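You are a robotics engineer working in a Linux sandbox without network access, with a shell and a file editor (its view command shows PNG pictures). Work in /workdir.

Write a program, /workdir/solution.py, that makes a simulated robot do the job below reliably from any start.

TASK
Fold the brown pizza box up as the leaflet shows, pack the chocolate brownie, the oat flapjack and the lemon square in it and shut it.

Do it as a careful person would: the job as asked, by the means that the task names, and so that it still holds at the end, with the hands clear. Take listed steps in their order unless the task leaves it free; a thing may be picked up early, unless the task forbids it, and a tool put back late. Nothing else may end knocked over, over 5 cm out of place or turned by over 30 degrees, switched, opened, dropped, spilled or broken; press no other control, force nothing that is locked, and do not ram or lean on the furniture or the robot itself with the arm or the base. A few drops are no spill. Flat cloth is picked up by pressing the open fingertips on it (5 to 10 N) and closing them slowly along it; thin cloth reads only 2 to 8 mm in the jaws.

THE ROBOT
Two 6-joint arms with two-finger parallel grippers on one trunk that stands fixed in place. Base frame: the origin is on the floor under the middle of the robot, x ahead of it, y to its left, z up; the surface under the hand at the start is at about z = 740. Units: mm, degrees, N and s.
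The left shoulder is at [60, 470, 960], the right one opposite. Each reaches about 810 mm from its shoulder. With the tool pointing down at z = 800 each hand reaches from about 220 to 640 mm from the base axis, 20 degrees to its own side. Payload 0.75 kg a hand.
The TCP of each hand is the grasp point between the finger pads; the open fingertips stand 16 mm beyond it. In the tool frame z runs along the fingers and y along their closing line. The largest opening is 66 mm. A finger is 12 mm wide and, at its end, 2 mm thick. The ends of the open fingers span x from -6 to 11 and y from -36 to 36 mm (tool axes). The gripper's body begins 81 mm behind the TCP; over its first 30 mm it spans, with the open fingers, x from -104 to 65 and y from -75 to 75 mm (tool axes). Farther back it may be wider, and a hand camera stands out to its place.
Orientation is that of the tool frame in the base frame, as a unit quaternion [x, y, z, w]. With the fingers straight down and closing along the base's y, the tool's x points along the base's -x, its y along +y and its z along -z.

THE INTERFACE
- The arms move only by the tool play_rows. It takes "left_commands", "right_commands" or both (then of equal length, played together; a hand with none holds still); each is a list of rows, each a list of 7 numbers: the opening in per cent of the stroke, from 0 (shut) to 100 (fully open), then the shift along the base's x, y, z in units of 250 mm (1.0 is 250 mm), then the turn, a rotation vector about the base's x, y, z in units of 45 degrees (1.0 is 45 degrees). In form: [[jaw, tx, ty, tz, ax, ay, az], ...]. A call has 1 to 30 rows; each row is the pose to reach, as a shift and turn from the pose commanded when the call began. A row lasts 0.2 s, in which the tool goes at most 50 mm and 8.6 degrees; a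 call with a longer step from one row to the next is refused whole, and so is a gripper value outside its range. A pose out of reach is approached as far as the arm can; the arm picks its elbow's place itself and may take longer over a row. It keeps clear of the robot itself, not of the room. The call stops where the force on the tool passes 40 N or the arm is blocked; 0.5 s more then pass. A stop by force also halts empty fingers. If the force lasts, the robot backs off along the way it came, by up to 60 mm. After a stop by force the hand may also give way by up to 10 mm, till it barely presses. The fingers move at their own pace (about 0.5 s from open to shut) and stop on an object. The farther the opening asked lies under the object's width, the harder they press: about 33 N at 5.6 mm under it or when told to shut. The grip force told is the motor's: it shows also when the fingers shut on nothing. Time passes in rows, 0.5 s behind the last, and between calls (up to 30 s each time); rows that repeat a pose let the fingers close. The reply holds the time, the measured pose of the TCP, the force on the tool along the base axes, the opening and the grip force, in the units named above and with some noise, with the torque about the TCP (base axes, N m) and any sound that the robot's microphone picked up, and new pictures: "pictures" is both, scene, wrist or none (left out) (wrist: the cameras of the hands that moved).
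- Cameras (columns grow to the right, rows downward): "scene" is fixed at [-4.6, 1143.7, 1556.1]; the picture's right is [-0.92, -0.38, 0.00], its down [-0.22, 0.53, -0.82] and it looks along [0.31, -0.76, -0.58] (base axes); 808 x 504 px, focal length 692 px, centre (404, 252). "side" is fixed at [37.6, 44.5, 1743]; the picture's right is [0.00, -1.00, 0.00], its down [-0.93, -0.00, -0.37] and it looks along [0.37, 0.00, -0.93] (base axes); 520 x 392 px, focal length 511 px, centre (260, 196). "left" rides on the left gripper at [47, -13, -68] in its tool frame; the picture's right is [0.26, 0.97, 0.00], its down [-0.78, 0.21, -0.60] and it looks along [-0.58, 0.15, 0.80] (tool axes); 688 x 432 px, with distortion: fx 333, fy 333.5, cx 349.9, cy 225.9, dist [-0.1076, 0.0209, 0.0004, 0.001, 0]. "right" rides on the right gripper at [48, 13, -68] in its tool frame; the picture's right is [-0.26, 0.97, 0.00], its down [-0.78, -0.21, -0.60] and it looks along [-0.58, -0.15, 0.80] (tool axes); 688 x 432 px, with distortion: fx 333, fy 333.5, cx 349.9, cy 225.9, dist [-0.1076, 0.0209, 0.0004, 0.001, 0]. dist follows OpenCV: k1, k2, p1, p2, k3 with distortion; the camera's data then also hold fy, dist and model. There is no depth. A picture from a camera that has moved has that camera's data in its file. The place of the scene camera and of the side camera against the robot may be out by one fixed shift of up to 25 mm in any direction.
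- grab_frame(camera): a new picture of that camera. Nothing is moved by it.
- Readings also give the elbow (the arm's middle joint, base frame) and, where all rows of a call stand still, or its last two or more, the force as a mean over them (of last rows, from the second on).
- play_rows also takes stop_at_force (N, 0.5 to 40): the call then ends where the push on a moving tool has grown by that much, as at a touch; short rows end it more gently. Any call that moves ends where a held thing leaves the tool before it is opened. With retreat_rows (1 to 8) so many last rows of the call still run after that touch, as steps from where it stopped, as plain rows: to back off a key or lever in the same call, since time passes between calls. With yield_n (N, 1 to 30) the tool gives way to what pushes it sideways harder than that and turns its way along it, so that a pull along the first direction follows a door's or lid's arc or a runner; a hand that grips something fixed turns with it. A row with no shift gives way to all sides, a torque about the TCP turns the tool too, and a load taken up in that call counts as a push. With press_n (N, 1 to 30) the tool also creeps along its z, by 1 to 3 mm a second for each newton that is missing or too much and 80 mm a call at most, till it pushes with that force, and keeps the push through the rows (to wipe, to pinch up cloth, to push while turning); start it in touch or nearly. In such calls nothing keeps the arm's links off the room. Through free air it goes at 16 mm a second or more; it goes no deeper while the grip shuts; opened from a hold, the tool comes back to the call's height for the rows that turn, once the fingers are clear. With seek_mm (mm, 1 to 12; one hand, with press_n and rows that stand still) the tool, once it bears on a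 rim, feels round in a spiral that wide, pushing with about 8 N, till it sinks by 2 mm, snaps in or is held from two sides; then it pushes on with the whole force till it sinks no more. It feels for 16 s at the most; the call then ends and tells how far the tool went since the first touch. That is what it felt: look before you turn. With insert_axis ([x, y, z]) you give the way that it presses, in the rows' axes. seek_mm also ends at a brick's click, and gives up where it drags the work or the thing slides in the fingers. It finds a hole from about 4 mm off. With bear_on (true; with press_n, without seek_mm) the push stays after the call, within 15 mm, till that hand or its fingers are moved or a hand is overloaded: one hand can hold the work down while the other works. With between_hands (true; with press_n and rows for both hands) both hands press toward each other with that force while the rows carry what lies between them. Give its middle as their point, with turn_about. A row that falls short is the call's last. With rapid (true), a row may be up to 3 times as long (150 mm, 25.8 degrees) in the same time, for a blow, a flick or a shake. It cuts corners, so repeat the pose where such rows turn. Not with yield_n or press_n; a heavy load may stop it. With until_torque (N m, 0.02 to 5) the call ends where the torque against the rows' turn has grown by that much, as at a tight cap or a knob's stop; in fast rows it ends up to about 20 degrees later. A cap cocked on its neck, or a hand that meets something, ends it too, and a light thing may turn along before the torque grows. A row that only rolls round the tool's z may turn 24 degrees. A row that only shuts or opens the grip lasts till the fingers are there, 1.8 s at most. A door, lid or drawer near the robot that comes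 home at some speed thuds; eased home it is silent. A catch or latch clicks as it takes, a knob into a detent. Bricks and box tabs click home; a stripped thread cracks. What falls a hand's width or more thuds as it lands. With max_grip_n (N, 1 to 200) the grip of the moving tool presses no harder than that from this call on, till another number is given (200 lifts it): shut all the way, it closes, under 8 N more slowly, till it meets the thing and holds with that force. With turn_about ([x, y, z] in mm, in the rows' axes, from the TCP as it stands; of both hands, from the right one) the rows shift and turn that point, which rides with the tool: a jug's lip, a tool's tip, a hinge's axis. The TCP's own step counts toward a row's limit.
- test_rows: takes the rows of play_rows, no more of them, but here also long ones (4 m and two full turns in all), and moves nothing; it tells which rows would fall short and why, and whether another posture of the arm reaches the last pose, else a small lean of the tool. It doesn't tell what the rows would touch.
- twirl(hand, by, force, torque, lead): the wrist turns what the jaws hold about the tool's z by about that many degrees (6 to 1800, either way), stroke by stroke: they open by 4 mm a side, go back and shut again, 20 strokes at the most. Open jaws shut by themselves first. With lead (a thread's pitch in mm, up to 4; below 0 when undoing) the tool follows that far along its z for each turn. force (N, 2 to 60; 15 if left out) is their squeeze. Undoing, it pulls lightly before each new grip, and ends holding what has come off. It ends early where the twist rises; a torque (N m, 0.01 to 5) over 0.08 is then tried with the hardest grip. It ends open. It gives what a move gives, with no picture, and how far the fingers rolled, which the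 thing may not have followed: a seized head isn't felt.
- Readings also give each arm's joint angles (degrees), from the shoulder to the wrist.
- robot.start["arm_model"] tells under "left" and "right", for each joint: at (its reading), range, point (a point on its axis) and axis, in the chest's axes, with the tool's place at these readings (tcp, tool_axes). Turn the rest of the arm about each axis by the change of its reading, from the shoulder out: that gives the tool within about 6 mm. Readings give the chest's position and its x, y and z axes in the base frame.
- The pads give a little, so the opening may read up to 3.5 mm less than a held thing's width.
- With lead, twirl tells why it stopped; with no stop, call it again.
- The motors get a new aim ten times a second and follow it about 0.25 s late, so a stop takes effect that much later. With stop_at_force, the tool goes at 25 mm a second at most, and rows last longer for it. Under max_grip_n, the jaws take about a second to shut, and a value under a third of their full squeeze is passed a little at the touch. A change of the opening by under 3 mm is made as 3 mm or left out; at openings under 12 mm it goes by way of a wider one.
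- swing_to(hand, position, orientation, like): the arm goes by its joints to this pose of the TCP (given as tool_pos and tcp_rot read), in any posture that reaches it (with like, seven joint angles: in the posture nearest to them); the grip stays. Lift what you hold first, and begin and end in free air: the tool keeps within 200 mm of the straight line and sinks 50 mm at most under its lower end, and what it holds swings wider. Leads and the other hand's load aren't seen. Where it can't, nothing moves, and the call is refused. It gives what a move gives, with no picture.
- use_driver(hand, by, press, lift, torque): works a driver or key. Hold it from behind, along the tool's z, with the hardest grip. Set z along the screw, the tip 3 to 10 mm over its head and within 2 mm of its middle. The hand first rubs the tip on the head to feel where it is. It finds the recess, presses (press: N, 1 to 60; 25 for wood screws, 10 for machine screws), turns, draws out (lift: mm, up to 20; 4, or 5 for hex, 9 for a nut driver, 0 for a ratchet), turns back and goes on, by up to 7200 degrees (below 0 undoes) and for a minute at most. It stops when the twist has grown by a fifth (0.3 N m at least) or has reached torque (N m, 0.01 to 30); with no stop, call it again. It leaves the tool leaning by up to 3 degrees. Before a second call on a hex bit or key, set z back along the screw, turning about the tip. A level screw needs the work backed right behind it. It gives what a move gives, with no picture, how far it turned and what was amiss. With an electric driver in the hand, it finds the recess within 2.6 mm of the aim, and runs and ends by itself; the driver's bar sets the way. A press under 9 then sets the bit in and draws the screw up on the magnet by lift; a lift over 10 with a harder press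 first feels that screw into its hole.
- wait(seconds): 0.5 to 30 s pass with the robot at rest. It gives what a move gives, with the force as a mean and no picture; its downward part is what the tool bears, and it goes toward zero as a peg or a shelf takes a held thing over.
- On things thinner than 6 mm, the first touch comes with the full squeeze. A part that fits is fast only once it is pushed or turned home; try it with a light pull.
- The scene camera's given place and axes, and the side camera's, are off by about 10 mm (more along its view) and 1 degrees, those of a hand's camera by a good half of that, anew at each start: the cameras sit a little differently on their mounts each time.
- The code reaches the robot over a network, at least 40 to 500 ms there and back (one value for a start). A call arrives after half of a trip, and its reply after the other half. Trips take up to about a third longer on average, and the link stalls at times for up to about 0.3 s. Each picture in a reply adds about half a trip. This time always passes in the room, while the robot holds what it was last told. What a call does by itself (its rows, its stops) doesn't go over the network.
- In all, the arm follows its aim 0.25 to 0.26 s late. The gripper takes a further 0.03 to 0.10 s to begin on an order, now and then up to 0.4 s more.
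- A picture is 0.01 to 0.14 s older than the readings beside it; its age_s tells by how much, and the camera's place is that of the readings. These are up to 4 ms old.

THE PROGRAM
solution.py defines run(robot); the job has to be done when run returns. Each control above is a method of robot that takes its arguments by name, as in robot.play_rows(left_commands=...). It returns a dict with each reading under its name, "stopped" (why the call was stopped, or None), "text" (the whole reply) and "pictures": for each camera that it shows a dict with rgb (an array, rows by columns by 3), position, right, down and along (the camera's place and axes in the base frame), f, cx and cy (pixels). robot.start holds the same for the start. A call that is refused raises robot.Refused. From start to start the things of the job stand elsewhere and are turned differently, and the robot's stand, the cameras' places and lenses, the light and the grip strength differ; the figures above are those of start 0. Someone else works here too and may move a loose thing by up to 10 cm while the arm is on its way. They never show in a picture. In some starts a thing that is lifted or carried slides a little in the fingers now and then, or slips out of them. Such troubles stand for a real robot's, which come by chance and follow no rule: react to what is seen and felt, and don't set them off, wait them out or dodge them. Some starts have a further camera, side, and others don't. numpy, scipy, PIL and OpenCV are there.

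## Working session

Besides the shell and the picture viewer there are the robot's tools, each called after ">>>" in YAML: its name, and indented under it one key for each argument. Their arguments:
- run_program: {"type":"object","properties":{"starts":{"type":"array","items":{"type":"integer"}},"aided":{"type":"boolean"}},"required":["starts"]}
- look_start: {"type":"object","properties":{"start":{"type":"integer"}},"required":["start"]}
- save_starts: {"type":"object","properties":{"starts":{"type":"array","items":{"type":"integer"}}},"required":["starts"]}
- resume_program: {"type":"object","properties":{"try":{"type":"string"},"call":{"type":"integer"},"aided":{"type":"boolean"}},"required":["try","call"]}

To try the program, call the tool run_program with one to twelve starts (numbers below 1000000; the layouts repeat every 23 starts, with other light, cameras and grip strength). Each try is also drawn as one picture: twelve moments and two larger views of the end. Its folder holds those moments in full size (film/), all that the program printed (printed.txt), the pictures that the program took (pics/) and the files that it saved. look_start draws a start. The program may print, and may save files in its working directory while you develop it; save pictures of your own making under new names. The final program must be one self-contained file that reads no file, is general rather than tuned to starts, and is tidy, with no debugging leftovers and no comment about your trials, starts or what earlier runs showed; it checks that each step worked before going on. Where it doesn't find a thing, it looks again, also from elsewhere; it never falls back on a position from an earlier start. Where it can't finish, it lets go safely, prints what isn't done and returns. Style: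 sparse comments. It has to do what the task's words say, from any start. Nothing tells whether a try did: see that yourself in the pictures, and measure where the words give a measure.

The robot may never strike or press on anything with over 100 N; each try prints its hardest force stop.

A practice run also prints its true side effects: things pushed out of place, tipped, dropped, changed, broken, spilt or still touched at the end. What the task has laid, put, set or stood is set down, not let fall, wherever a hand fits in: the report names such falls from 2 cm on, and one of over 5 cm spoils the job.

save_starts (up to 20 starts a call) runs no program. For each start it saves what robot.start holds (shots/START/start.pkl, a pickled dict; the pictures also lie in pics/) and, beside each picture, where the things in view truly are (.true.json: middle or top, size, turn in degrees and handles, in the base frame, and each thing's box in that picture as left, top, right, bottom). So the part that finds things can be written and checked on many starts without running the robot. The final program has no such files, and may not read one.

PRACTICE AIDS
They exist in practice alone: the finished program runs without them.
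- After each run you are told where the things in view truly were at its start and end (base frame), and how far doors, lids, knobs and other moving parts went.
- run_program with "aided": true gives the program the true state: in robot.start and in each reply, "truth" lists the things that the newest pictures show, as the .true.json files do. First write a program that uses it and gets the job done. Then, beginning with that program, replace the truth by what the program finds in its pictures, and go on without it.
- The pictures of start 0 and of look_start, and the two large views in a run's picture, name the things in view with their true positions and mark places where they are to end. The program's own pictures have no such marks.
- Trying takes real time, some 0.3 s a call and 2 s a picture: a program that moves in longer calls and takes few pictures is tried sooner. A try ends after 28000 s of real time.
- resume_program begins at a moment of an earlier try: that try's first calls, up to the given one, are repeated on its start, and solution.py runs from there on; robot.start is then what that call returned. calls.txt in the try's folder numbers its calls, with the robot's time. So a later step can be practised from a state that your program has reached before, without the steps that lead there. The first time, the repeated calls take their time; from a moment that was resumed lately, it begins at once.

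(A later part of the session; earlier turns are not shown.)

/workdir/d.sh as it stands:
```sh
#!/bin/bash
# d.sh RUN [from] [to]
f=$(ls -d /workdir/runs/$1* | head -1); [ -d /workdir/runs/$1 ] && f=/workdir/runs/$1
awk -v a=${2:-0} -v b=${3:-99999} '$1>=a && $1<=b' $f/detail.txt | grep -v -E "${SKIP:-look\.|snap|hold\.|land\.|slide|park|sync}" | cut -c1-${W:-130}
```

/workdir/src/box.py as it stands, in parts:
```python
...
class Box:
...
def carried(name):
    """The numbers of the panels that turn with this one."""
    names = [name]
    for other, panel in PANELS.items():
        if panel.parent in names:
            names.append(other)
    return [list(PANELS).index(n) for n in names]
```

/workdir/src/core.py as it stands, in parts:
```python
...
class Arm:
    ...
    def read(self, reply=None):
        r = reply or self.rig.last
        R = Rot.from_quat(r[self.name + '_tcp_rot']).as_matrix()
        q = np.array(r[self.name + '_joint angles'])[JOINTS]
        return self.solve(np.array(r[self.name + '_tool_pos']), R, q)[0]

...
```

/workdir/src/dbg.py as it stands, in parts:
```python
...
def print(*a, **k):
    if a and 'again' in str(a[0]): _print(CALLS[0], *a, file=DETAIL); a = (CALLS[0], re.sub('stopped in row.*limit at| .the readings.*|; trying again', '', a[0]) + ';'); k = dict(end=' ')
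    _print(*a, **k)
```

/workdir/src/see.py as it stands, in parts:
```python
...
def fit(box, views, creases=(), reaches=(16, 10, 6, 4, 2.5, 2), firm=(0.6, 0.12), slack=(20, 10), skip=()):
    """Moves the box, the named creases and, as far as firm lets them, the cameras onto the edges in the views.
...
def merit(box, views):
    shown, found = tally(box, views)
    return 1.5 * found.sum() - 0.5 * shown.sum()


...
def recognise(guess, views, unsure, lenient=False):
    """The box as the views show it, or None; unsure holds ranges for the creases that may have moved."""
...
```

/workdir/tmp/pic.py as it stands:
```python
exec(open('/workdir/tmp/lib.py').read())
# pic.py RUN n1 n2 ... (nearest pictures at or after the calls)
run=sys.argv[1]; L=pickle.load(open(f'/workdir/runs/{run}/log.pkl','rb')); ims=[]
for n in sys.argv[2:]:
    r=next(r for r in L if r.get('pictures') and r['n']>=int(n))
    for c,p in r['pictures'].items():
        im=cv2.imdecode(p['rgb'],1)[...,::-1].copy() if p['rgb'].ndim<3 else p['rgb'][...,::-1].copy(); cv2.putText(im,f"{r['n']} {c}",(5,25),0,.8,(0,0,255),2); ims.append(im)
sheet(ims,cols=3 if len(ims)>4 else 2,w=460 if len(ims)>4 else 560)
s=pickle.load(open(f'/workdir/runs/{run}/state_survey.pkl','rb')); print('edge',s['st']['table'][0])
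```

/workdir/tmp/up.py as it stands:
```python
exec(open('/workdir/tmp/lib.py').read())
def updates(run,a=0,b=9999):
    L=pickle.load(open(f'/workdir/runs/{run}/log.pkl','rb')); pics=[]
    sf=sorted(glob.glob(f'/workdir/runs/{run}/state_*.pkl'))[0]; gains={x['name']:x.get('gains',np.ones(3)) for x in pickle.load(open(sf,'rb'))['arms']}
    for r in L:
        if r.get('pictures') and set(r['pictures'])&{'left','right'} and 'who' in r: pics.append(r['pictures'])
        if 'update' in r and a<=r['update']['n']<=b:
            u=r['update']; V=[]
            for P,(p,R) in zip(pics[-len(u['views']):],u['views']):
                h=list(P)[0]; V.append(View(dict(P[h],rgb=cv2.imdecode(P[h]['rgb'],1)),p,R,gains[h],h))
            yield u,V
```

>>> run_program:
  starts: [23,34,37,38,39,40,41,42]
  aided: true

```text
start 23: the program ran to its end; ended at 1998 s after 764 calls; force stops 0; side effects: none; picture: runs/105_start23/film.png
truly, at the start (base frame, mm): brown pizza box middle [359.0, 222.0, 741.0], turned -12.0 degrees; chocolate brownie middle [361.0, -261.0, 758.0], turned -26.0 degrees; brown pizza box inside top [359.0, 224.0, 743.0], turned -12.0 degrees; oat flapjack middle [403.0, -193.0, 757.0], turned -36.0 degrees; lemon square middle [445.0, -125.0, 757.0], turned -29.0 degrees; white serving board middle [403.0, -193.0, 744.0], turned -32.0 degrees; brown pizza box wall top middle [329.0, 85.0, 741.0], turned to -0.0 degrees (shut 90.0, open 0.0); brown pizza box inner wall middle [323.0, 59.0, 741.0], turned to 0.0 degrees (shut 90.0, open 0.0); brown pizza box left front ear middle [229.0, 133.0, 741.0], turned to -0.0 degrees (shut 90.0, open 0.0); brown pizza box front wall middle [335.0, 112.0, 741.0], turned to -0.0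 degrees (shut 90.0, open 0.0); brown pizza box left side middle [253.0, 245.0, 741.0], turned to 0.0 degrees (shut 90.0, open 0.0); brown pizza box right front ear middle [440.0, 87.0, 741.0], turned to -0.0 degrees (shut 90.0, open 0.0); brown pizza box right side middle [464.0, 200.0, 741.0], turned to 0.0 degrees (shut 90.0, open 0.0); brown pizza box left back ear middle [277.0, 355.0, 741.0], turned to 0.0 degrees (shut 90.0, open 0.0); brown pizza box back wall middle [382.0, 333.0, 741.0], turned to -0.0 degrees (shut 90.0, open 0.0)
truly, at the end (base frame, mm): brown pizza box middle [371.0, 43.0, 741.0], turned 0.0 degrees; chocolate brownie middle [329.0, 27.0, 753.0], turned 1.0 degrees; brown pizza box inside top [371.0, 44.0, 743.0], turned 0.0 degrees; oat flapjack middle [403.0, -193.0, 757.0], turned -36.0 degrees; lemon square middle [445.0, -125.0, 757.0], turned -29.0 degrees; brown pizza box lid flap middle [371.0, 299.0, 899.0], turned to 46.7 degrees (shut 90.0, open 0.0); brown pizza box left lid wing middle [293.0, 224.0, 843.0], turned to 96.2 degrees (shut 90.0, open 0.0); brown pizza box lid middle [371.0, 233.0, 826.0], turned to -0.4 degrees (shut 90.0, open 0.0); brown pizza box right lid wing middle [448.0, 224.0, 842.0], turned to 98.5 degrees (shut 90.0, open 0.0); white serving board middle [403.0, -193.0, 744.0], turned -32.0 degrees; brown pizza box back wall middle [371.0, 150.0, 757.0], turned to 40.1 degrees (shut 90.0, open 0.0); brown pizza box left back ear middle [314.0, 128.0, 766.0], turned to 90.1 degrees (shut 90.0, open 0.0); brown pizza box right back ear middle [428.0, 128.0, 766.0], turned to 90.0 degrees (shut 90.0, open 0.0); brown pizza box wall top middle [371.0, -43.0, 789.0], turned to 91.0 degrees (shut 90.0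, open 0.0); brown pizza box front wall middle [371.0, -47.0, 766.0], turned to 89.4 degrees (shut 90.0, open 0.0); brown pizza box left front ear middle [316.0, -43.0, 766.0], turned to 89.6 degrees (shut 90.0, open 0.0)
truly, parts that move: brown pizza box wall top turns from 90 (shut) to 0 (open) degrees: -0 at the start, -0.3 to 97.2 on the way, 91 at the end; brown pizza box inner wall turns from 90 (shut) to 0 (open) degrees: 0 at the start, -0.2 to 100.9 on the way, 88.2 at the end; brown pizza box left front ear turns from 90 (shut) to 0 (open) degrees: -0 at the start, -27.8 to 155.9 on the way, 89.6 at the end; brown pizza box front wall turns from 90 (shut) to 0 (open) degrees: -0 at the start, -1.8 to 90.4 on the way, 89.4 at the end; brown pizza box left side turns from 90 (shut) to 0 (open) degrees: 0 at the start, 0 to 148 on the way, 89.4 at the end; brown pizza box right front ear turns from 90 (shut) to 0 (open) degrees: -0 at the start, -19 to 154 on the way, 89.6 at the end; brown pizza box right side turns from 90 (shut) to 0 (open) degrees: 0 at the start, 0 to 144.5 on the way, 89.3 at the end; brown pizza box left back ear turns from 90 (shut) to 0 (open) degrees: 0 at the start, -27.8 to 155.9 on the way, 90.1 at the end
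58 survey; 190 sides; 236 ears; 319 front_wall; 331 wall_top; 385 double_wall; 602 lid_edges; 637 back_wall; 695 the right hand cannot reach [ 418. -207.  872.]; 727 the right hand cannot reach [ 418. -207.  872.]; 759 TROUBLE the right hand cannot reach [ 418. -207.  872.] ['persist', 'pack', 'carry', 'carry', 'go']

start 34: the program ran to its end; ended at 2453 s after 866 calls; force stops 1, the hardest at 40 N; side effects: none; picture: runs/105_start34/film.png
truly, at the start (base frame, mm): brown pizza box middle [459.0, 170.0, 741.0], turned 35.0 degrees; chocolate brownie middle [592.0, -168.0, 758.0], turned 67.0 degrees; brown pizza box inside top [458.0, 171.0, 743.0], turned 35.0 degrees; oat flapjack middle [522.0, -129.0, 757.0], turned 57.0 degrees; lemon square middle [452.0, -91.0, 757.0], turned 64.0 degrees; brown pizza box left back ear middle [306.0, 200.0, 741.0], turned to 0.0 degrees (shut 90.0, open 0.0); brown pizza box left side middle [371.0, 108.0, 741.0], turned to 0.0 degrees (shut 90.0, open 0.0); brown pizza box back wall middle [394.0, 263.0, 741.0], turned to -0.0 degrees (shut 90.0, open 0.0); brown pizza box left lid wing middle [250.0, 297.0, 741.0], turned to 0.0 degrees (shut 90.0, open 0.0); brown pizza box left front ear middle [437.0, 14.0, 741.0], turned to -0.0 degrees (shut 90.0, open 0.0); brown pizza box lid middle [332.0, 351.0, 741.0], turned to 0.0 degrees (shut 90.0, open 0.0); brown pizza box front wall middle [525.0, 77.0, 741.0], turned to -0.0 degrees (shut 90.0, open 0.0); brown pizza box wall top middle [540.0, 55.0, 741.0], turned to -0.0 degrees (shut 90.0, open 0.0); brown pizza box right back ear middle [483.0, 324.0, 741.0], turned to 0.0 degrees (shut 90.0, open 0.0); brown pizza box right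 side middle [548.0, 232.0, 741.0], turned to 0.0 degrees (shut 90.0, open 0.0); brown pizza box inner wall middle [556.0, 33.0, 741.0], turned to 0.0 degrees (shut 90.0, open 0.0)
truly, at the end (base frame, mm): brown pizza box middle [366.0, 77.0, 741.0], turned 0.0 degrees; chocolate brownie middle [405.0, 40.0, 753.0], turned 92.0 degrees; brown pizza box inside top [366.0, 79.0, 743.0], turned 0.0 degrees; oat flapjack middle [362.0, 113.0, 752.0], turned 68.0 degrees; lemon square middle [327.0, 42.0, 752.0], turned 112.0 degrees; brown pizza box back wall middle [367.0, 167.0, 766.0], turned to 87.5 degrees (shut 90.0, open 0.0); brown pizza box left back ear middle [309.0, 163.0, 766.0], turned to 89.4 degrees (shut 90.0, open 0.0); brown pizza box right back ear middle [424.0, 163.0, 766.0], turned to 89.4 degrees (shut 90.0, open 0.0); brown pizza box lid middle [366.0, 84.0, 786.0], turned to 94.7 degrees (shut 90.0, open 0.0); brown pizza box left lid wing middle [288.0, 82.0, 767.0], turned to 94.1 degrees (shut 90.0, open 0.0); brown pizza box left side middle [282.0, 77.0, 766.0], turned to 89.6 degrees (shut 90.0, open 0.0); brown pizza box right lid wing middle [443.0, 81.0, 768.0], turned to 98.2 degrees (shut 90.0, open 0.0); brown pizza box right side middle [450.0, 77.0, 766.0], turned to 89.6 degrees (shut 90.0, open 0.0); brown pizza box wall top middle [366.0, -9.0, 790.0], turned to 90.3 degrees (shut 90.0, open 0.0); brown pizza box lid flap middle [366.0, -1.0, 763.0], turned to 85.0 degrees (shut 90.0, open 0.0); brown pizza box inner wall middle [366.0, -5.0, 766.0], turned to 88.9 degrees (shut 90.0, open 0.0)
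truly, parts that move: brown pizza box left back ear turns from 90 (shut) to 0 (open) degrees: 0 at the start, -20.8 to 156.1 on the way, 89.4 at the end; brown pizza box left side turns from 90 (shut) to 0 (open) degrees: 0 at the start, 0 to 145 on the way, 89.6 at the end; brown pizza box back wall turns from 90 (shut) to 0 (open) degrees: -0 at the start, -0.7 to 90.5 on the way, 87.5 at the end; brown pizza box left lid wing turns from 90 (shut) to 0 (open) degrees: 0 at the start, 0 to 161.9 on the way, 94.1 at the end; brown pizza box left front ear turns from 90 (shut) to 0 (open) degrees: -0 at the start, -20.4 to 156.1 on the way, 89.6 at the end; brown pizza box lid turns from 90 (shut) to 0 (open) degrees: 0 at the start, -0.8 to 94.7 on the way, 94.7 at the end; brown pizza box front wall turns from 90 (shut) to 0 (open) degrees: -0 at the start, -1.5 to 90.6 on the way, 89.4 at the end; brown pizza box wall top turns from 90 (shut) to 0 (open) degrees: -0 at the start, -0.4 to 97.5 on the way, 90.3 at the end
60 survey; 70 the left hand was stopped:  40 N; 189 sides; 235 ears; 335 front_wall; 347 wall_top; 428 double_wall; 672 lid_edges; 707 back_wall; 813 pack; 866 shut;

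start 37: the program ran to its end; ended at 2160 s after 851 calls; force stops 3, the hardest at 40 N; side effects: none; picture: runs/105_start37/film.png
truly, at the start (base frame, mm): brown pizza box middle [393.0, 93.0, 741.0], turned 12.0 degrees; chocolate brownie middle [502.0, -229.0, 758.0], turned 76.0 degrees; brown pizza box inside top [392.0, 94.0, 743.0], turned 12.0 degrees; oat flapjack middle [427.0, -201.0, 757.0], turned 66.0 degrees; lemon square middle [352.0, -173.0, 757.0], turned 73.0 degrees; brown pizza box left side middle [287.0, 71.0, 741.0], turned to 0.0 degrees (shut 90.0, open 0.0); brown pizza box front wall middle [415.0, -18.0, 741.0], turned to -0.0 degrees (shut 90.0, open 0.0); brown pizza box left front ear middle [310.0, -42.0, 741.0], turned to -0.0 degrees (shut 90.0, open 0.0); brown pizza box left back ear middle [264.0, 181.0, 741.0], turned to 0.0 degrees (shut 90.0, open 0.0); brown pizza box back wall middle [370.0, 204.0, 741.0], turned to -0.0 degrees (shut 90.0, open 0.0); brown pizza box wall top middle [421.0, -45.0, 741.0], turned to -0.0 degrees (shut 90.0, open 0.0); brown pizza box right side middle [498.0, 115.0, 741.0], turned to 0.0 degrees (shut 90.0, open 0.0); brown pizza box inner wall middle [426.0, -71.0, 741.0], turned to 0.0 degrees (shut 90.0, open 0.0); brown pizza box right front ear middle [522.0, 2.0, 741.0], turned to -0.0 degrees (shut 90.0, open 0.0); brown pizza box right back ear middle [476.0, 225.0, 741.0], turned to 0.0 degrees (shut 90.0, open 0.0); white serving board middle [427.0, -201.0, 744.0], turned 70.0 degrees
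truly, at the end (base frame, mm): brown pizza box middle [394.0, 99.0, 741.0], turned -2.0 degrees; chocolate brownie middle [429.0, 78.0, 753.0], turned 98.0 degrees; brown pizza box inside top [394.0, 101.0, 743.0], turned -2.0 degrees; oat flapjack middle [357.0, 70.0, 752.0], turned 86.0 degrees; lemon square middle [393.0, 139.0, 752.0], turned 84.0 degrees; brown pizza box left back ear middle [339.0, 187.0, 766.0], turned to 89.4 degrees (shut 90.0, open 0.0); brown pizza box back wall middle [396.0, 190.0, 766.0], turned to 87.5 degrees (shut 90.0, open 0.0); brown pizza box right back ear middle [454.0, 184.0, 766.0], turned to 89.4 degrees (shut 90.0, open 0.0); brown pizza box lid middle [394.0, 107.0, 788.0], turned to 93.5 degrees (shut 90.0, open 0.0); brown pizza box left lid wing middle [316.0, 106.0, 769.0], turned to 94.3 degrees (shut 90.0, open 0.0); brown pizza box left side middle [310.0, 102.0, 766.0], turned to 89.7 degrees (shut 90.0, open 0.0); brown pizza box right lid wing middle [471.0, 101.0, 769.0], turned to 96.9 degrees (shut 90.0, open 0.0); white serving board middle [427.0, -202.0, 744.0], turned 70.0 degrees; brown pizza box right side middle [478.0, 97.0, 766.0], turned to 89.4 degrees (shut 90.0, open 0.0); brown pizza box wall top middle [391.0, 13.0, 789.0], turned to 91.2 degrees (shut 90.0, open 0.0); brown pizza box lid flap middle [392.0, 22.0, 767.0], turned to 86.2 degrees (shut 90.0, open 0.0)
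truly, parts that move: brown pizza box left side turns from 90 (shut) to 0 (open) degrees: 0 at the start, 0 to 147.9 on the way, 89.7 at the end; brown pizza box front wall turns from 90 (shut) to 0 (open) degrees: -0 at the start, -3.9 to 90.7 on the way, 89.4 at the end; brown pizza box left front ear turns from 90 (shut) to 0 (open) degrees: -0 at the start, -27.8 to 153.8 on the way, 89.6 at the end; brown pizza box left back ear turns from 90 (shut) to 0 (open) degrees: 0 at the start, -27.8 to 156.1 on the way, 89.4 at the end; brown pizza box back wall turns from 90 (shut) to 0 (open) degrees: -0 at the start, -0.7 to 90.5 on the way, 87.5 at the end; brown pizza box wall top turns from 90 (shut) to 0 (open) degrees: -0 at the start, -0.3 to 97.5 on the way, 91.2 at the end; brown pizza box right side turns from 90 (shut) to 0 (open) degrees: 0 at the start, 0 to 140.8 on the way, 89.4 at the end; brown pizza box inner wall turns from 90 (shut) to 0 (open) degrees: 0 at the start, 0 to 108.3 on the way, 88 at the end
60 survey; 156 the left hand was stopped:  40 N; 177 the left hand was stopped:  40 N; 207 sides; 261 ears; 329 front_wall; 353 wall_top; 396 the left hand was stopped:  40 N; 425 double_wall; 597 lid_edges; 632 back_wall; 799 pack; 851 shut;

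start 38: the program ran to its end; ended at 2398 s after 840 calls; force stops 0; side effects: none; picture: runs/105_start38/film.png
truly, at the start (base frame, mm): brown pizza box middle [392.0, 124.0, 741.0], turned 0.0 degrees; chocolate brownie middle [357.0, -226.0, 758.0], turned -130.0 degrees; brown pizza box inside top [392.0, 126.0, 743.0], turned 0.0 degrees; oat flapjack middle [413.0, -284.0, 757.0], turned -140.0 degrees; lemon square middle [468.0, -342.0, 757.0], turned -133.0 degrees; brown pizza box left side middle [284.0, 125.0, 741.0], turned to 0.0 degrees (shut 90.0, open 0.0); brown pizza box front wall middle [391.0, 11.0, 741.0], turned to -0.0 degrees (shut 90.0, open 0.0); brown pizza box left front ear middle [283.0, 10.0, 741.0], turned to -0.0 degrees (shut 90.0, open 0.0); brown pizza box wall top middle [391.0, -17.0, 741.0], turned to -0.0 degrees (shut 90.0, open 0.0); brown pizza box inner wall middle [391.0, -44.0, 741.0], turned to 0.0 degrees (shut 90.0, open 0.0); brown pizza box right side middle [500.0, 123.0, 741.0], turned to 0.0 degrees (shut 90.0, open 0.0); brown pizza box back wall middle [392.0, 237.0, 741.0], turned to -0.0 degrees (shut 90.0, open 0.0); brown pizza box left back ear middle [285.0, 237.0, 741.0], turned to 0.0 degrees (shut 90.0, open 0.0); brown pizza box right front ear middle [499.0, 8.0, 741.0], turned to -0.0 degrees (shut 90.0, open 0.0); white serving board middle [413.0, -284.0, 744.0], turned -136.0 degrees; brown pizza box right back ear middle [500.0, 236.0, 741.0], turned to 0.0 degrees (shut 90.0, open 0.0)
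truly, at the end (base frame, mm): brown pizza box middle [401.0, 108.0, 741.0], turned 0.0 degrees; chocolate brownie middle [440.0, 84.0, 753.0], turned 180.0 degrees; brown pizza box inside top [401.0, 109.0, 743.0], turned 0.0 degrees; oat flapjack middle [366.0, 78.0, 752.0], turned -112.0 degrees; lemon square middle [400.0, 146.0, 752.0], turned -94.0 degrees; brown pizza box back wall middle [402.0, 198.0, 766.0], turned to 87.5 degrees (shut 90.0, open 0.0); brown pizza box left back ear middle [345.0, 194.0, 765.0], turned to 89.4 degrees (shut 90.0, open 0.0); brown pizza box right back ear middle [459.0, 193.0, 766.0], turned to 89.4 degrees (shut 90.0, open 0.0); brown pizza box lid middle [401.0, 115.0, 786.0], turned to 94.7 degrees (shut 90.0, open 0.0); brown pizza box left lid wing middle [324.0, 112.0, 768.0], turned to 96.8 degrees (shut 90.0, open 0.0); brown pizza box left side middle [317.0, 108.0, 766.0], turned to 90.0 degrees (shut 90.0, open 0.0); brown pizza box right lid wing middle [478.0, 112.0, 768.0], turned to 97.6 degrees (shut 90.0, open 0.0); brown pizza box right side middle [485.0, 107.0, 766.0], turned to 89.9 degrees (shut 90.0, open 0.0); white serving board middle [413.0, -284.0, 744.0], turned -136.0 degrees; brown pizza box wall top middle [401.0, 22.0, 789.0], turned to 90.6 degrees (shut 90.0, open 0.0); brown pizza box lid flap middle [401.0, 30.0, 763.0], turned to 85.0 degrees (shut 90.0, open 0.0)
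truly, parts that move: brown pizza box left side turns from 90 (shut) to 0 (open) degrees: 0 at the start, 0 to 140.8 on the way, 90 at the end; brown pizza box front wall turns from 90 (shut) to 0 (open) degrees: -0 at the start, -2.7 to 90.5 on the way, 89.4 at the end; brown pizza box left front ear turns from 90 (shut) to 0 (open) degrees: -0 at the start, -9.8 to 156 on the way, 89.6 at the end; brown pizza box wall top turns from 90 (shut) to 0 (open) degrees: -0 at the start, -0.3 to 100.1 on the way, 90.6 at the end; brown pizza box inner wall turns from 90 (shut) to 0 (open) degrees: 0 at the start, -0.9 to 108.2 on the way, 88.5 at the end; brown pizza box right side turns from 90 (shut) to 0 (open) degrees: 0 at the start, 0 to 151.1 on the way, 89.9 at the end; brown pizza box back wall turns from 90 (shut) to 0 (open) degrees: -0 at the start, -0.4 to 90.5 on the way, 87.5 at the end; brown pizza box left back ear turns from 90 (shut) to 0 (open) degrees: 0 at the start, -10.1 to 155.9 on the way, 89.4 at the end
60 survey; 177 sides; 232 ears; 317 front_wall; 329 wall_top; 383 double_wall; 603 lid_edges; 638 back_wall; 747 pack; 834 the lid does not stay shut; 840 shut;

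start 39: the program ran to its end; ended at 2081 s after 764 calls; force stops 0; side effects: none; picture: runs/105_start39/film.png
truly, at the start (base frame, mm): brown pizza box middle [361.0, 101.0, 741.0], turned -25.0 degrees; chocolate brownie middle [535.0, -275.0, 758.0], turned -6.0 degrees; brown pizza box inside top [362.0, 102.0, 743.0], turned -25.0 degrees; oat flapjack middle [551.0, -197.0, 757.0], turned -16.0 degrees; lemon square middle [568.0, -118.0, 757.0], turned -9.0 degrees; brown pizza box front wall middle [313.0, -2.0, 741.0], turned to -0.0 degrees (shut 90.0, open 0.0); brown pizza box wall top middle [301.0, -27.0, 741.0], turned to -0.0 degrees (shut 90.0, open 0.0); brown pizza box right side middle [459.0, 55.0, 741.0], turned to 0.0 degrees (shut 90.0, open 0.0); brown pizza box right front ear middle [410.0, -49.0, 741.0], turned to -0.0 degrees (shut 90.0, open 0.0); brown pizza box inner wall middle [290.0, -51.0, 741.0], turned to 0.0 degrees (shut 90.0, open 0.0); brown pizza box left side middle [263.0, 147.0, 741.0], turned to 0.0 degrees (shut 90.0, open 0.0); brown pizza box left front ear middle [214.0, 43.0, 741.0], turned to -0.0 degrees (shut 90.0, open 0.0); brown pizza box back wall middle [409.0, 203.0, 741.0], turned to -0.0 degrees (shut 90.0, open 0.0); brown pizza box right back ear middle [507.0, 157.0, 741.0], turned to 0.0 degrees (shut 90.0, open 0.0); brown pizza box left back ear middle [311.0, 249.0, 741.0], turned to 0.0 degrees (shut 90.0, open 0.0); white serving board middle [551.0, -197.0, 744.0], turned -12.0 degrees
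truly, at the end (base frame, mm): brown pizza box middle [398.0, 103.0, 741.0], turned -1.0 degrees; chocolate brownie middle [377.0, 69.0, 753.0], turned 56.0 degrees; brown pizza box inside top [398.0, 105.0, 743.0], turned -1.0 degrees; oat flapjack middle [365.0, 140.0, 752.0], turned -61.0 degrees; lemon square middle [435.0, 146.0, 752.0], turned 70.0 degrees; brown pizza box lid middle [398.0, 109.0, 788.0], turned to 92.9 degrees (shut 90.0, open 0.0); brown pizza box left lid wing middle [320.0, 107.0, 769.0], turned to 96.1 degrees (shut 90.0, open 0.0); brown pizza box left side middle [314.0, 104.0, 766.0], turned to 89.7 degrees (shut 90.0, open 0.0); brown pizza box left back ear middle [341.0, 189.0, 766.0], turned to 90.0 degrees (shut 90.0, open 0.0); brown pizza box wall top middle [397.0, 17.0, 789.0], turned to 90.9 degrees (shut 90.0, open 0.0); brown pizza box back wall middle [399.0, 193.0, 766.0], turned to 88.1 degrees (shut 90.0, open 0.0); brown pizza box left front ear middle [342.0, 18.0, 766.0], turned to 89.6 degrees (shut 90.0, open 0.0); brown pizza box lid flap middle [397.0, 25.0, 767.0], turned to 86.9 degrees (shut 90.0, open 0.0); brown pizza box inner wall middle [397.0, 21.0, 766.0], turned to 88.2 degrees (shut 90.0, open 0.0); brown pizza box front wall middle [397.0, 14.0, 766.0], turned to 89.4 degrees (shut 90.0, open 0.0); brown pizza box right back ear middle [456.0, 188.0, 766.0], turned to 89.4 degrees (shut 90.0, open 0.0)
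truly, parts that move: brown pizza box front wall turns from 90 (shut) to 0 (open) degrees: -0 at the start, -1.5 to 90.6 on the way, 89.4 at the end; brown pizza box wall top turns from 90 (shut) to 0 (open) degrees: -0 at the start, -0.6 to 97.1 on the way, 90.9 at the end; brown pizza box right side turns from 90 (shut) to 0 (open) degrees: 0 at the start, 0 to 140.6 on the way, 89.3 at the end; brown pizza box right front ear turns from 90 (shut) to 0 (open) degrees: -0 at the start, -9.2 to 154.2 on the way, 89.6 at the end; brown pizza box inner wall turns from 90 (shut) to 0 (open) degrees: 0 at the start, -0.1 to 109.9 on the way, 88.2 at the end; brown pizza box left side turns from 90 (shut) to 0 (open) degrees: 0 at the start, 0 to 147.2 on the way, 89.7 at the end; brown pizza box left front ear turns from 90 (shut) to 0 (open) degrees: -0 at the start, -26.6 to 156.2 on the way, 89.6 at the end; brown pizza box back wall turns from 90 (shut) to 0 (open) degrees: -0 at the start, -0.9 to 90.5 on the way, 88.1 at the end
58 survey; 183 sides; 227 ears; 289 front_wall; 301 wall_top; 355 double_wall; 566 lid_edges; 601 back_wall; 710 pack; 764 shut;

start 40: the program ran to its end; ended at 1917 s after 732 calls; force stops 1, the hardest at 40 N; side effects: none; picture: runs/105_start40/film.png
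truly, at the start (base frame, mm): brown pizza box middle [465.0, 60.0, 741.0], turned -6.0 degrees; chocolate brownie middle [407.0, -283.0, 758.0], turned -52.0 degrees; brown pizza box inside top [465.0, 62.0, 743.0], turned -6.0 degrees; oat flapjack middle [476.0, -241.0, 757.0], turned -62.0 degrees; lemon square middle [544.0, -199.0, 757.0], turned -55.0 degrees; brown pizza box left side middle [357.0, 70.0, 741.0], turned to 0.0 degrees (shut 90.0, open 0.0); brown pizza box left back ear middle [368.0, 183.0, 741.0], turned to 0.0 degrees (shut 90.0, open 0.0); brown pizza box left front ear middle [346.0, -44.0, 741.0], turned to -0.0 degrees (shut 90.0, open 0.0); white serving board middle [476.0, -241.0, 744.0], turned -58.0 degrees; brown pizza box back wall middle [476.0, 173.0, 741.0], turned to -0.0 degrees (shut 90.0, open 0.0); brown pizza box front wall middle [454.0, -53.0, 741.0], turned to -0.0 degrees (shut 90.0, open 0.0); brown pizza box wall top middle [451.0, -80.0, 741.0], turned to -0.0 degrees (shut 90.0, open 0.0); brown pizza box left lid wing middle [389.0, 293.0, 741.0], turned to 0.0 degrees (shut 90.0, open 0.0); brown pizza box inner wall middle [449.0, -107.0, 741.0], turned to 0.0 degrees (shut 90.0, open 0.0); brown pizza box right side middle [573.0, 49.0, 741.0], turned to 0.0 degrees (shut 90.0, open 0.0); brown pizza box lid middle [486.0, 280.0, 741.0], turned to 0.0 degrees (shut 90.0, open 0.0)
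truly, at the end (base frame, mm): brown pizza box middle [401.0, 105.0, 741.0], turned -1.0 degrees; chocolate brownie middle [380.0, 70.0, 753.0], turned -26.0 degrees; brown pizza box inside top [401.0, 106.0, 743.0], turned -1.0 degrees; oat flapjack middle [367.0, 142.0, 752.0], turned -61.0 degrees; lemon square middle [435.0, 142.0, 752.0], turned -105.0 degrees; brown pizza box left back ear middle [345.0, 192.0, 766.0], turned to 89.4 degrees (shut 90.0, open 0.0); brown pizza box back wall middle [402.0, 195.0, 766.0], turned to 87.4 degrees (shut 90.0, open 0.0); brown pizza box right back ear middle [459.0, 190.0, 766.0], turned to 89.6 degrees (shut 90.0, open 0.0); brown pizza box lid middle [401.0, 112.0, 789.0], turned to 93.0 degrees (shut 90.0, open 0.0); brown pizza box left lid wing middle [323.0, 110.0, 770.0], turned to 96.7 degrees (shut 90.0, open 0.0); brown pizza box left side middle [316.0, 106.0, 766.0], turned to 89.7 degrees (shut 90.0, open 0.0); white serving board middle [475.0, -241.0, 744.0], turned -58.0 degrees; brown pizza box right lid wing middle [479.0, 107.0, 770.0], turned to 94.2 degrees (shut 90.0, open 0.0); brown pizza box right side middle [485.0, 103.0, 766.0], turned to 89.3 degrees (shut 90.0, open 0.0); brown pizza box wall top middle [399.0, 19.0, 790.0], turned to 90.4 degrees (shut 90.0, open 0.0); brown pizza box lid flap middle [399.0, 27.0, 769.0], turned to 86.6 degrees (shut 90.0, open 0.0)
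truly, parts that move: brown pizza box left side turns from 90 (shut) to 0 (open) degrees: 0 at the start, 0 to 147.9 on the way, 89.7 at the end; brown pizza box left back ear turns from 90 (shut) to 0 (open) degrees: 0 at the start, -27.8 to 156.2 on the way, 89.4 at the end; brown pizza box left front ear turns from 90 (shut) to 0 (open) degrees: -0 at the start, -27.8 to 155.7 on the way, 89.6 at the end; brown pizza box back wall turns from 90 (shut) to 0 (open) degrees: -0 at the start, -0.6 to 90.5 on the way, 87.4 at the end; brown pizza box front wall turns from 90 (shut) to 0 (open) degrees: -0 at the start, -2.1 to 90.6 on the way, 89.4 at the end; brown pizza box wall top turns from 90 (shut) to 0 (open) degrees: -0 at the start, -0.3 to 97.5 on the way, 90.4 at the end; brown pizza box left lid wing turns from 90 (shut) to 0 (open) degrees: 0 at the start, 0 to 165.3 on the way, 96.7 at the end; brown pizza box inner wall turns from 90 (shut) to 0 (open) degrees: 0 at the start, 0 to 108.6 on the way, 88.8 at the end
64 survey; 95 the left hand was stopped:  40 N; 228 sides; 272 ears; 312 front_wall; 324 wall_top; 378 double_wall; 532 lid_edges; 567 back_wall; 680 pack; 732 shut;

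start 41: the program ran to its end; ended at 2039 s after 802 calls; force stops 0; side effects: none; picture: runs/105_start41/film.png
truly, at the start (base frame, mm): brown pizza box middle [453.0, 99.0, 741.0], turned 31.0 degrees; chocolate brownie middle [468.0, -292.0, 758.0], turned -49.0 degrees; brown pizza box inside top [452.0, 100.0, 743.0], turned 31.0 degrees; oat flapjack middle [533.0, -245.0, 757.0], turned -59.0 degrees; lemon square middle [598.0, -199.0, 757.0], turned -52.0 degrees; brown pizza box left back ear middle [303.0, 141.0, 741.0], turned to 0.0 degrees (shut 90.0, open 0.0); brown pizza box left side middle [360.0, 44.0, 741.0], turned to 0.0 degrees (shut 90.0, open 0.0); brown pizza box back wall middle [395.0, 196.0, 741.0], turned to -0.0 degrees (shut 90.0, open 0.0); white serving board middle [533.0, -245.0, 744.0], turned -55.0 degrees; brown pizza box left lid wing middle [254.0, 242.0, 741.0], turned to 0.0 degrees (shut 90.0, open 0.0); brown pizza box left front ear middle [419.0, -55.0, 741.0], turned to -0.0 degrees (shut 90.0, open 0.0); brown pizza box lid middle [340.0, 289.0, 741.0], turned to 0.0 degrees (shut 90.0, open 0.0); brown pizza box right back ear middle [488.0, 251.0, 741.0], turned to 0.0 degrees (shut 90.0, open 0.0); brown pizza box front wall middle [511.0, 2.0, 741.0], turned to -0.0 degrees (shut 90.0, open 0.0); brown pizza box right side middle [546.0, 154.0, 741.0], turned to -0.0 degrees (shut 90.0, open 0.0); brown pizza box wall top middle [525.0, -22.0, 741.0], turned to -0.0 degrees (shut 90.0, open 0.0)
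truly, at the end (base frame, mm): brown pizza box middle [404.0, -1.0, 741.0], turned 0.0 degrees; brown pizza box inside top [404.0, 1.0, 743.0], turned 0.0 degrees; brown pizza box back wall middle [404.0, 89.0, 766.0], turned to 87.4 degrees (shut 90.0, open 0.0); brown pizza box left back ear middle [347.0, 85.0, 766.0], turned to 89.8 degrees (shut 90.0, open 0.0); brown pizza box right back ear middle [461.0, 85.0, 766.0], turned to 89.4 degrees (shut 90.0, open 0.0); brown pizza box lid middle [404.0, 6.0, 789.0], turned to 92.9 degrees (shut 90.0, open 0.0); brown pizza box left lid wing middle [325.0, 3.0, 770.0], turned to 90.1 degrees (shut 90.0, open 0.0); brown pizza box right lid wing middle [481.0, 3.0, 770.0], turned to 96.6 degrees (shut 90.0, open 0.0); brown pizza box left side middle [320.0, -1.0, 766.0], turned to 89.4 degrees (shut 90.0, open 0.0); brown pizza box right side middle [488.0, -1.0, 766.0], turned to 89.4 degrees (shut 90.0, open 0.0); white serving board middle [533.0, -245.0, 744.0], turned -55.0 degrees; brown pizza box wall top middle [404.0, -87.0, 789.0], turned to 91.8 degrees (shut 90.0, open 0.0); brown pizza box lid flap middle [404.0, -79.0, 769.0], turned to 86.7 degrees (shut 90.0, open 0.0); brown pizza box inner wall middle [404.0, -83.0, 766.0], turned to 87.4 degrees (shut 90.0, open 0.0); brown pizza box left front ear middle [349.0, -87.0, 766.0], turned to 89.6 degrees (shut 90.0, open 0.0); brown pizza box front wall middle [404.0, -90.0, 766.0], turned to 89.4 degrees (shut 90.0, open 0.0)
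truly, parts that move: brown pizza box left back ear turns from 90 (shut) to 0 (open) degrees: 0 at the start, -8.4 to 156.2 on the way, 89.8 at the end; brown pizza box left side turns from 90 (shut) to 0 (open) degrees: 0 at the start, 0 to 138.7 on the way, 89.4 at the end; brown pizza box back wall turns from 90 (shut) to 0 (open) degrees: -0 at the start, -0.8 to 90.5 on the way, 87.4 at the end; brown pizza box left lid wing turns from 90 (shut) to 0 (open) degrees: 0 at the start, 0 to 150.6 on the way, 90.1 at the end; brown pizza box left front ear turns from 90 (shut) to 0 (open) degrees: -0 at the start, -8.4 to 155.3 on the way, 89.6 at the end; brown pizza box lid turns from 90 (shut) to 0 (open) degrees: 0 at the start, -0.8 to 92.9 on the way, 92.9 at the end; brown pizza box right back ear turns from 90 (shut) to 0 (open) degrees: 0 at the start, -7.8 to 154.3 on the way, 89.4 at the end; brown pizza box front wall turns from 90 (shut) to 0 (open) degrees: -0 at the start, -3.3 to 90.8 on the way, 89.4 at the end
60 survey; 193 sides; 235 ears; 317 front_wall; 329 wall_top; 383 double_wall; 606 lid_edges; 651 back_wall; 760 pack; 802 shut;

start 42: the program ran to its end; ended at 2096 s after 728 calls; force stops 0; side effects: none; picture: runs/105_start42/film.png
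truly, at the start (base frame, mm): brown pizza box middle [477.0, 100.0, 741.0], turned 9.0 degrees; chocolate brownie middle [567.0, -203.0, 758.0], turned 162.0 degrees; brown pizza box inside top [476.0, 102.0, 743.0], turned 9.0 degrees; oat flapjack middle [535.0, -276.0, 757.0], turned 152.0 degrees; lemon square middle [502.0, -349.0, 757.0], turned 159.0 degrees; white serving board middle [535.0, -276.0, 744.0], turned 156.0 degrees; brown pizza box inner wall middle [503.0, -65.0, 741.0], turned to 0.0 degrees (shut 90.0, open 0.0); brown pizza box left front ear middle [388.0, -30.0, 741.0], turned to -0.0 degrees (shut 90.0, open 0.0); brown pizza box left side middle [370.0, 83.0, 741.0], turned to 0.0 degrees (shut 90.0, open 0.0); brown pizza box wall top middle [499.0, -39.0, 741.0], turned to -0.0 degrees (shut 90.0, open 0.0); brown pizza box left back ear middle [352.0, 195.0, 741.0], turned to 0.0 degrees (shut 90.0, open 0.0); brown pizza box front wall middle [494.0, -12.0, 741.0], turned to -0.0 degrees (shut 90.0, open 0.0); brown pizza box back wall middle [459.0, 212.0, 741.0], turned to -0.0 degrees (shut 90.0, open 0.0); brown pizza box left lid wing middle [345.0, 307.0, 741.0], turned to 0.0 degrees (shut 90.0, open 0.0); brown pizza box right front ear middle [601.0, 4.0, 741.0], turned to -0.0 degrees (shut 90.0, open 0.0); brown pizza box lid middle [442.0, 319.0, 741.0], turned to 0.0 degrees (shut 90.0, open 0.0)
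truly, at the end (base frame, mm): brown pizza box middle [407.0, 105.0, 741.0], turned -1.0 degrees; chocolate brownie middle [371.0, 89.0, 753.0], turned -173.0 degrees; brown pizza box inside top [407.0, 107.0, 743.0], turned -1.0 degrees; oat flapjack middle [437.0, 71.0, 752.0], turned 116.0 degrees; lemon square middle [407.0, 147.0, 752.0], turned -133.0 degrees; brown pizza box left back ear middle [351.0, 192.0, 766.0], turned to 90.6 degrees (shut 90.0, open 0.0); brown pizza box back wall middle [408.0, 195.0, 766.0], turned to 89.3 degrees (shut 90.0, open 0.0); brown pizza box right back ear middle [466.0, 190.0, 766.0], turned to 89.5 degrees (shut 90.0, open 0.0); brown pizza box lid middle [407.0, 111.0, 788.0], turned to 91.9 degrees (shut 90.0, open 0.0); brown pizza box left lid wing middle [327.0, 110.0, 769.0], turned to 90.1 degrees (shut 90.0, open 0.0); brown pizza box left side middle [323.0, 107.0, 766.0], turned to 89.8 degrees (shut 90.0, open 0.0); brown pizza box right lid wing middle [485.0, 106.0, 769.0], turned to 92.5 degrees (shut 90.0, open 0.0); brown pizza box right side middle [491.0, 104.0, 766.0], turned to 89.3 degrees (shut 90.0, open 0.0); white serving board middle [534.0, -276.0, 744.0], turned 156.0 degrees; brown pizza box wall top middle [405.0, 19.0, 790.0], turned to 90.4 degrees (shut 90.0, open 0.0); brown pizza box lid flap middle [405.0, 27.0, 766.0], turned to 88.2 degrees (shut 90.0, open 0.0)
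truly, parts that move: brown pizza box inner wall turns from 90 (shut) to 0 (open) degrees: 0 at the start, -0.2 to 109 on the way, 88.7 at the end; brown pizza box left front ear turns from 90 (shut) to 0 (open) degrees: -0 at the start, -24.4 to 155.1 on the way, 89.6 at the end; brown pizza box left side turns from 90 (shut) to 0 (open) degrees: 0 at the start, 0 to 146.5 on the way, 89.8 at the end; brown pizza box wall top turns from 90 (shut) to 0 (open) degrees: -0 at the start, -0.4 to 97.2 on the way, 90.4 at the end; brown pizza box left back ear turns from 90 (shut) to 0 (open) degrees: 0 at the start, -24.9 to 156.2 on the way, 90.6 at the end; brown pizza box front wall turns from 90 (shut) to 0 (open) degrees: -0 at the start, -3 to 90.6 on the way, 89.4 at the end; brown pizza box back wall turns from 90 (shut) to 0 (open) degrees: -0 at the start, -0.6 to 90.5 on the way, 89.3 at the end; brown pizza box left lid wing turns from 90 (shut) to 0 (open) degrees: 0 at the start, 0 to 155.5 on the way, 90.1 at the end
60 survey; 183 sides; 227 ears; 297 front_wall; 309 wall_top; 363 double_wall; 531 lid_edges; 566 back_wall; 676 pack; 728 shut;
```

```bash
cd /workdir; export SKIP='snap|hold\.|park|sync|gaze|slide\.(move|go)|hover|leave|peek.go'; W=150 ./d.sh 105_start23 680 700; echo; W=150 ./d.sh 105_start38 775 840 | grep -v 'tuck_lid.move r'; for r in 34 37 40; do echo $r; grep -B4 STOP runs/105_start$r/detail.txt | cut -c1-130; done
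```

```text
684 see2 True 371,40,0 
687 spot chocolate brownie 170 err [-0.7 -3.1] z3 0.0 1.00
689 spot chocolate brownie 12 err [-0.6 -2.8] z3 0.2 1.00
692 spot oat flapjack 170 err [-1.7 -3. ] z8 0.2 1.00
694 spot oat flapjack 12 err [-1.2 -2.7] z8 0.7 1.00
694 carry oat flapjack [ 401.8 -195.7  748. ] right -5 0 [ 33.1 -29.1] -29
695 the right hand cannot reach [ 418. -207.  872.]; trying again
697 retire.withdraw.move r[  -5 -268  151] F[-5 -3  1] w66/0
698 retire.withdraw.move r[  -3 -273  187] F[ 1  0 -5] w66/0
699 retire.withdraw.move r[  -2 -273  188] F[ 1  1 -5] w66/0

790 tuck_lid.sink.move r[ -1 -81  45] F[1 1 4] w54/0 flap[-35 -30  12]-112 LID=89 FL=91
791 shut.tuck_lid.wait brow[ 39 -24  13]180 LID=91 FL=90
794 shut.tuck_lid.move l[ -1 126 126] F[ 0  0 -5] w0/7 T 401,108,0 BW=88 LID=93 FL=86
799 see2 True 400,105,-1 BW=77(88) LID=97(93) FL=68(86)
800 shut.press_lid.go l[  4 -45 152] F[-9 11 -2] w0/24
801 shut.press_lid.go l[ -1 -60 139] F[-10  12  -1] w0/24
802 shut.press_lid.move l[  0 -61  96] F[ 2 -2  3] w0/24
803 press_lid.sink.move l[  1 -61  50] F[ 2 -1  3] w0/24
804 shut.press_lid.wait LID=94 FL=85
810 see2 True 400,104,-1 BW=77(88) LID=97(94) FL=63(85)
811 shut.press_lid.go l[  4 -45 152] F[-9 10 -2] w0/26
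812 shut.press_lid.go l[ -1 -60 139] F[-9 11  0] w0/26
813 shut.press_lid.move l[  1 -61  96] F[ 2 -2  2] w0/26
814 press_lid.sink.move l[  1 -60  50] F[ 1 -1  4] w0/25
815 shut.press_lid.wait
821 see2 True 400,104,-1 BW=77(88) LID=96(95) FL=63(85)
822 shut.press_lid.go l[  4 -46 153] F[-10  11  -2] w0/24
823 shut.press_lid.go l[ -1 -60 138] F[-10  11  -1] w0/24
824 shut.press_lid.move l[  0 -61  96] F[ 2 -1  3] w0/24
825 press_lid.sink.move l[  1 -62  51] F[ 2 -2  3] w0/24
826 shut.press_lid.wait
832 see2 False 400,104,-1 BW=77(88) LID=90(95) FL=72(85)
834 see3 True 399,104,-1 BW=87(88) LID=92(95) FL=63(85)
834 the lid does not stay shut; trying again
840 see2 True 400,105,-1 FL=63(85)
840 == shut box 400,105,-1 LS=89 RS=90 FW=90 WT=90 IW=90 BW=87 LID=92(95) FL=63(85) LW=97 RW=97 LFE=92 RFE=88 LBE=89 RBE=91
34
66 stroke.roll.move l[-104   21    2] F[ 1 -7  5] w59/6 LS=1
67 fold.stroke.move l[-104   21    2] F[-1 -3 25] w59/7
68 fold.stroke.grip l[-104   21    2] F[-1  2 22] w59/13
69 stroke.roll.move l[-102   21   15] F[0 0 2] w52/0 T 458,169,35 LS=11
69 STOP stroke.roll.move l[-102   21   15] F[0 0 2] w52/0 stopped in row 9 (left hand): the force on the tool passed its limit at 
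37
152 land.touch.move l[-100   21    2] F[ 1 -1 24] w66/0 T 423,228,1
153 fold.stroke.move l[-96  21   2] F[-7  5 22] w57/9 T 422,228,1
154 fold.stroke.grip l[-97  21   2] F[-8  6 24] w56/14
155 stroke.roll.move l[-97  19  10] F[ 2 -2  2] w45/0 T 434,228,1
155 STOP stroke.roll.move l[-97  19  10] F[ 2 -2  2] w45/0 stopped in row 6 (left hand): the force on the tool passed its limit at
--
173 fold.stroke.move l[-97  20   2] F[-9  5 22] w56/9
174 fold.stroke.grip l[-97  20   2] F[-6  4 24] w54/16
175 stroke.roll.move l[-92  20  19] F[-4  4 20] w33/14 T 442,228,2 LS=72
176 stroke.rock.move l[-92  21  19] F[-1  1  4] w40/11 T 444,229,1 LS=61
176 STOP stroke.rock.move l[-92  21  19] F[-1  1  4] w40/11 stopped in row 2 (left hand): the force on the tool passed its limit a
--
393 latch.pinch_wall.grip l[ -2 -83  12] F[-2  4  2] w8/20 T 395,131,10
394 latch.pinch_wall.move l[ -1 -83  12] F[-5  9 24] w8/20 T 396,131,10 WT=80
394 !! ['pinch_wall', 'move'] heard: click, click
395 latch.pinch_wall.move l[ -1 -84  10] F[  5 -10   2] w8/20 T 396,130,10 WT=82 IW=99
395 STOP latch.pinch_wall.move l[ -1 -84  10] F[  5 -10   2] w8/20 stopped in row 7 (left hand): the force on the tool passed its 
40
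91 stroke.land.move l[-104   20    2] F[-5  4 18] w66/0
92 fold.stroke.move l[-99  20   2] F[-9  8 24] w57/10
93 fold.stroke.grip l[-99  20   2] F[-6  5 22] w57/16
94 stroke.roll.move l[-99  19  11] F[ 4 -3  4] w48/0 T 436,160,-6
94 STOP stroke.roll.move l[-99  19  11] F[ 4 -3  4] w48/0 stopped in row 8 (left hand): the force on the tool passed its limit at 
```

```bash
cd /workdir; export SKIP='snap|hold\.|park|sync|gaze|slide\.(move|go)|hover|leave|peek.go|carry\.(move|go|grip)'; W=150 ./d.sh 105_start37 632 800; cat > tmp/r2.py <<'EOF'
exec(open('/workdir/tmp/up.py').read())
for run,a,b in(('105_start38',795,840),):
    for u,V in updates(run,a,b):
        g=Box(*u['before']); P=[(v.p.copy(),v.R.copy()) for v in V]; unsure=u['scans']
        doubts = {name: 3 for name, angle in g.angle.items() if angle or name in unsure}
        box, met, H = fit(g, V, doubts, reaches=(25, 16, 10, 6, 4, 2.5, 2), skip=[i for name in unsure for i in carried(name)])
        f=lambda b,m:f"{b.x:.0f},{b.y:.0f} {b.angle['back']:.0f} {b.angle['lid']:.0f} {b.angle['flap']:.0f} m{m:.2f} M{merit(b,V):.0f}"
        out=[f(g,0),f(box,met)]
        b,m,_=fit(box,V,{**doubts,**dict.fromkeys(unsure,4)},reaches=(10,6,4,2.5,2)); out.append(f(b,m))
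        for v,(p,R) in zip(V,P): v.p,v.R=p,R
        b=recognise(g,V,unsure); out.append(f(b,0) if b else None)
        print(u['n'],len(V),*out,sep=' | ')
EOF
python3 tmp/r2.py; python3 tmp/pic.py 105_start38 797 799
```

```text
632 see2 True 412,126,3 BW=40(41) LID=1(-0)
632 == back_wall box 412,126,3 LS=88 RS=90 FW=89 WT=90 IW=90 BW=40 LID=1 FL=47 LW=94 RW=97 LFE=90 RFE=89 LBE=87(90) RBE=93(90)
635 spot chocolate brownie 170 err [6.5 1.4] z8 0.6 1.00
635 spot oat flapjack 170 err [5.9 1.3] z8 0.6 1.00
635 spot lemon square 170 None
637 spot chocolate brownie 12 err [5.6 1.7] z8 0.3 1.00
639 spot oat flapjack 12 err [5.2 1.6] z8 0.4 1.00
642 spot lemon square 170 None
646 spot lemon square 170 None
649 spot lemon square 170 None
652 spot lemon square 170 None
655 spot lemon square 170 None
658 spot lemon square 170 None
662 spot lemon square 170 None
665 spot lemon square 170 err [6.3 1.4] z8 0.5 1.00
667 spot lemon square 12 err [5.5 1.4] z8 0.5 1.00
677 see2 True 371,-1,0 
680 spot chocolate brownie 170 err [6.1 1.2] z8 0.3 1.00
682 spot chocolate brownie 12 err [5.6 1.8] z8 0.6 1.00
682 carry chocolate brownie [ 507.6 -227.2  748. ] right 0 0 [ 39.5 -15.5] 24
686 spot chocolate brownie 12 err [8.7 1.7] z8 0.2 1.00
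702 see2 True 371,-1,0 
705 spot chocolate brownie 170 err [6.1 0.8] z3 0.4 1.00
707 spot chocolate brownie 12 err [5.6 1.1] z3 0.4 1.00
710 spot oat flapjack 170 err [6.5 1.5] z8 0.1 1.00
712 spot oat flapjack 12 err [5.2 1.7] z8 0.4 1.00
712 carry oat flapjack [ 432.2 -200.3  748. ] right 0 0 [-33.1 -29.1] 22
716 spot oat flapjack 12 err [7.4 3.9] z8 0.6 1.00
731 see2 True 371,-1,0 
734 spot oat flapjack 170 err [ 6.5 -0.9] z3 0.2 1.00
736 spot oat flapjack 12 err [ 6.3 -0. ] z3 0.4 1.00
739 spot lemon square 170 err [6. 1.] z8 0.3 1.00
741 spot lemon square 12 err [5.3 1.1] z8 0.2 1.00
741 carry lemon square [ 357.3 -172.9  748. ] right 5 0 [ 0.  42.6] 14
745 spot lemon square 12 err [6.4 3.2] z8 0.6 1.00
760 see2 True 371,-2,0 
763 spot lemon square 170 None
766 spot lemon square 170 None
770 spot lemon square 170 None
773 spot lemon square 170 None
777 spot lemon square 170 None
780 spot lemon square 170 None
783 spot lemon square 170 None
786 spot lemon square 170 None
789 spot lemon square 170 None
792 spot lemon square 170 None
795 spot lemon square 170 err [6.1 0.4] z3 1.1 0.88
797 spot lemon square 12 None
799 spot lemon square 12 err [ 6.1 -0.7] z3 -0.2 0.92
799 == pack box 371,-2,0 LS=89 RS=90 FW=89 WT=90 IW=90 BW=38 LID=1 FL=47 LW=93 RW=97 LFE=90 RFE=89 LBE=88 RBE=92
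799 | 2 | 399,108 88 90 90 m0.00 M168 | 400,105 88 90 90 m1.01 M296 | 399,105 88 90 90 m1.03 M285 | 400,105 77 97 62 m0.00 M330
810 | 2 | 400,105 88 90 68 m0.00 M314 | 400,105 88 90 68 m1.01 M315 | 399,104 88 90 68 m1.03 M303 | 399,105 89 88 63 m0.00 M300
821 | 2 | 400,104 88 90 63 m0.00 M306 | 400,105 88 90 63 m1.01 M313 | 400,104 88 90 63 m1.02 M295 | 400,104 77 97 75 m0.00 M302
832 | 2 | 400,104 88 90 63 m0.00 M307 | 400,105 88 90 63 m1.02 M335 | 400,104 88 90 63 m1.02 M294 | 400,104 77 97 75 m0.00 M308
834 | 3 | 400,104 77 90 72 m0.00 M116 | 399,103 77 90 72 m0.47 M132 | 399,104 86 90 72 m0.98 M362 | 399,104 87 92 72 m0.00 M423
840 | 2 | 399,104 87 92 63 m0.00 M278 | 400,105 87 92 63 m1.00 M239 | 400,105 87 92 63 m1.00 M239 | 400,105 87 92 63 m0.00 M239
edge 260.0
```

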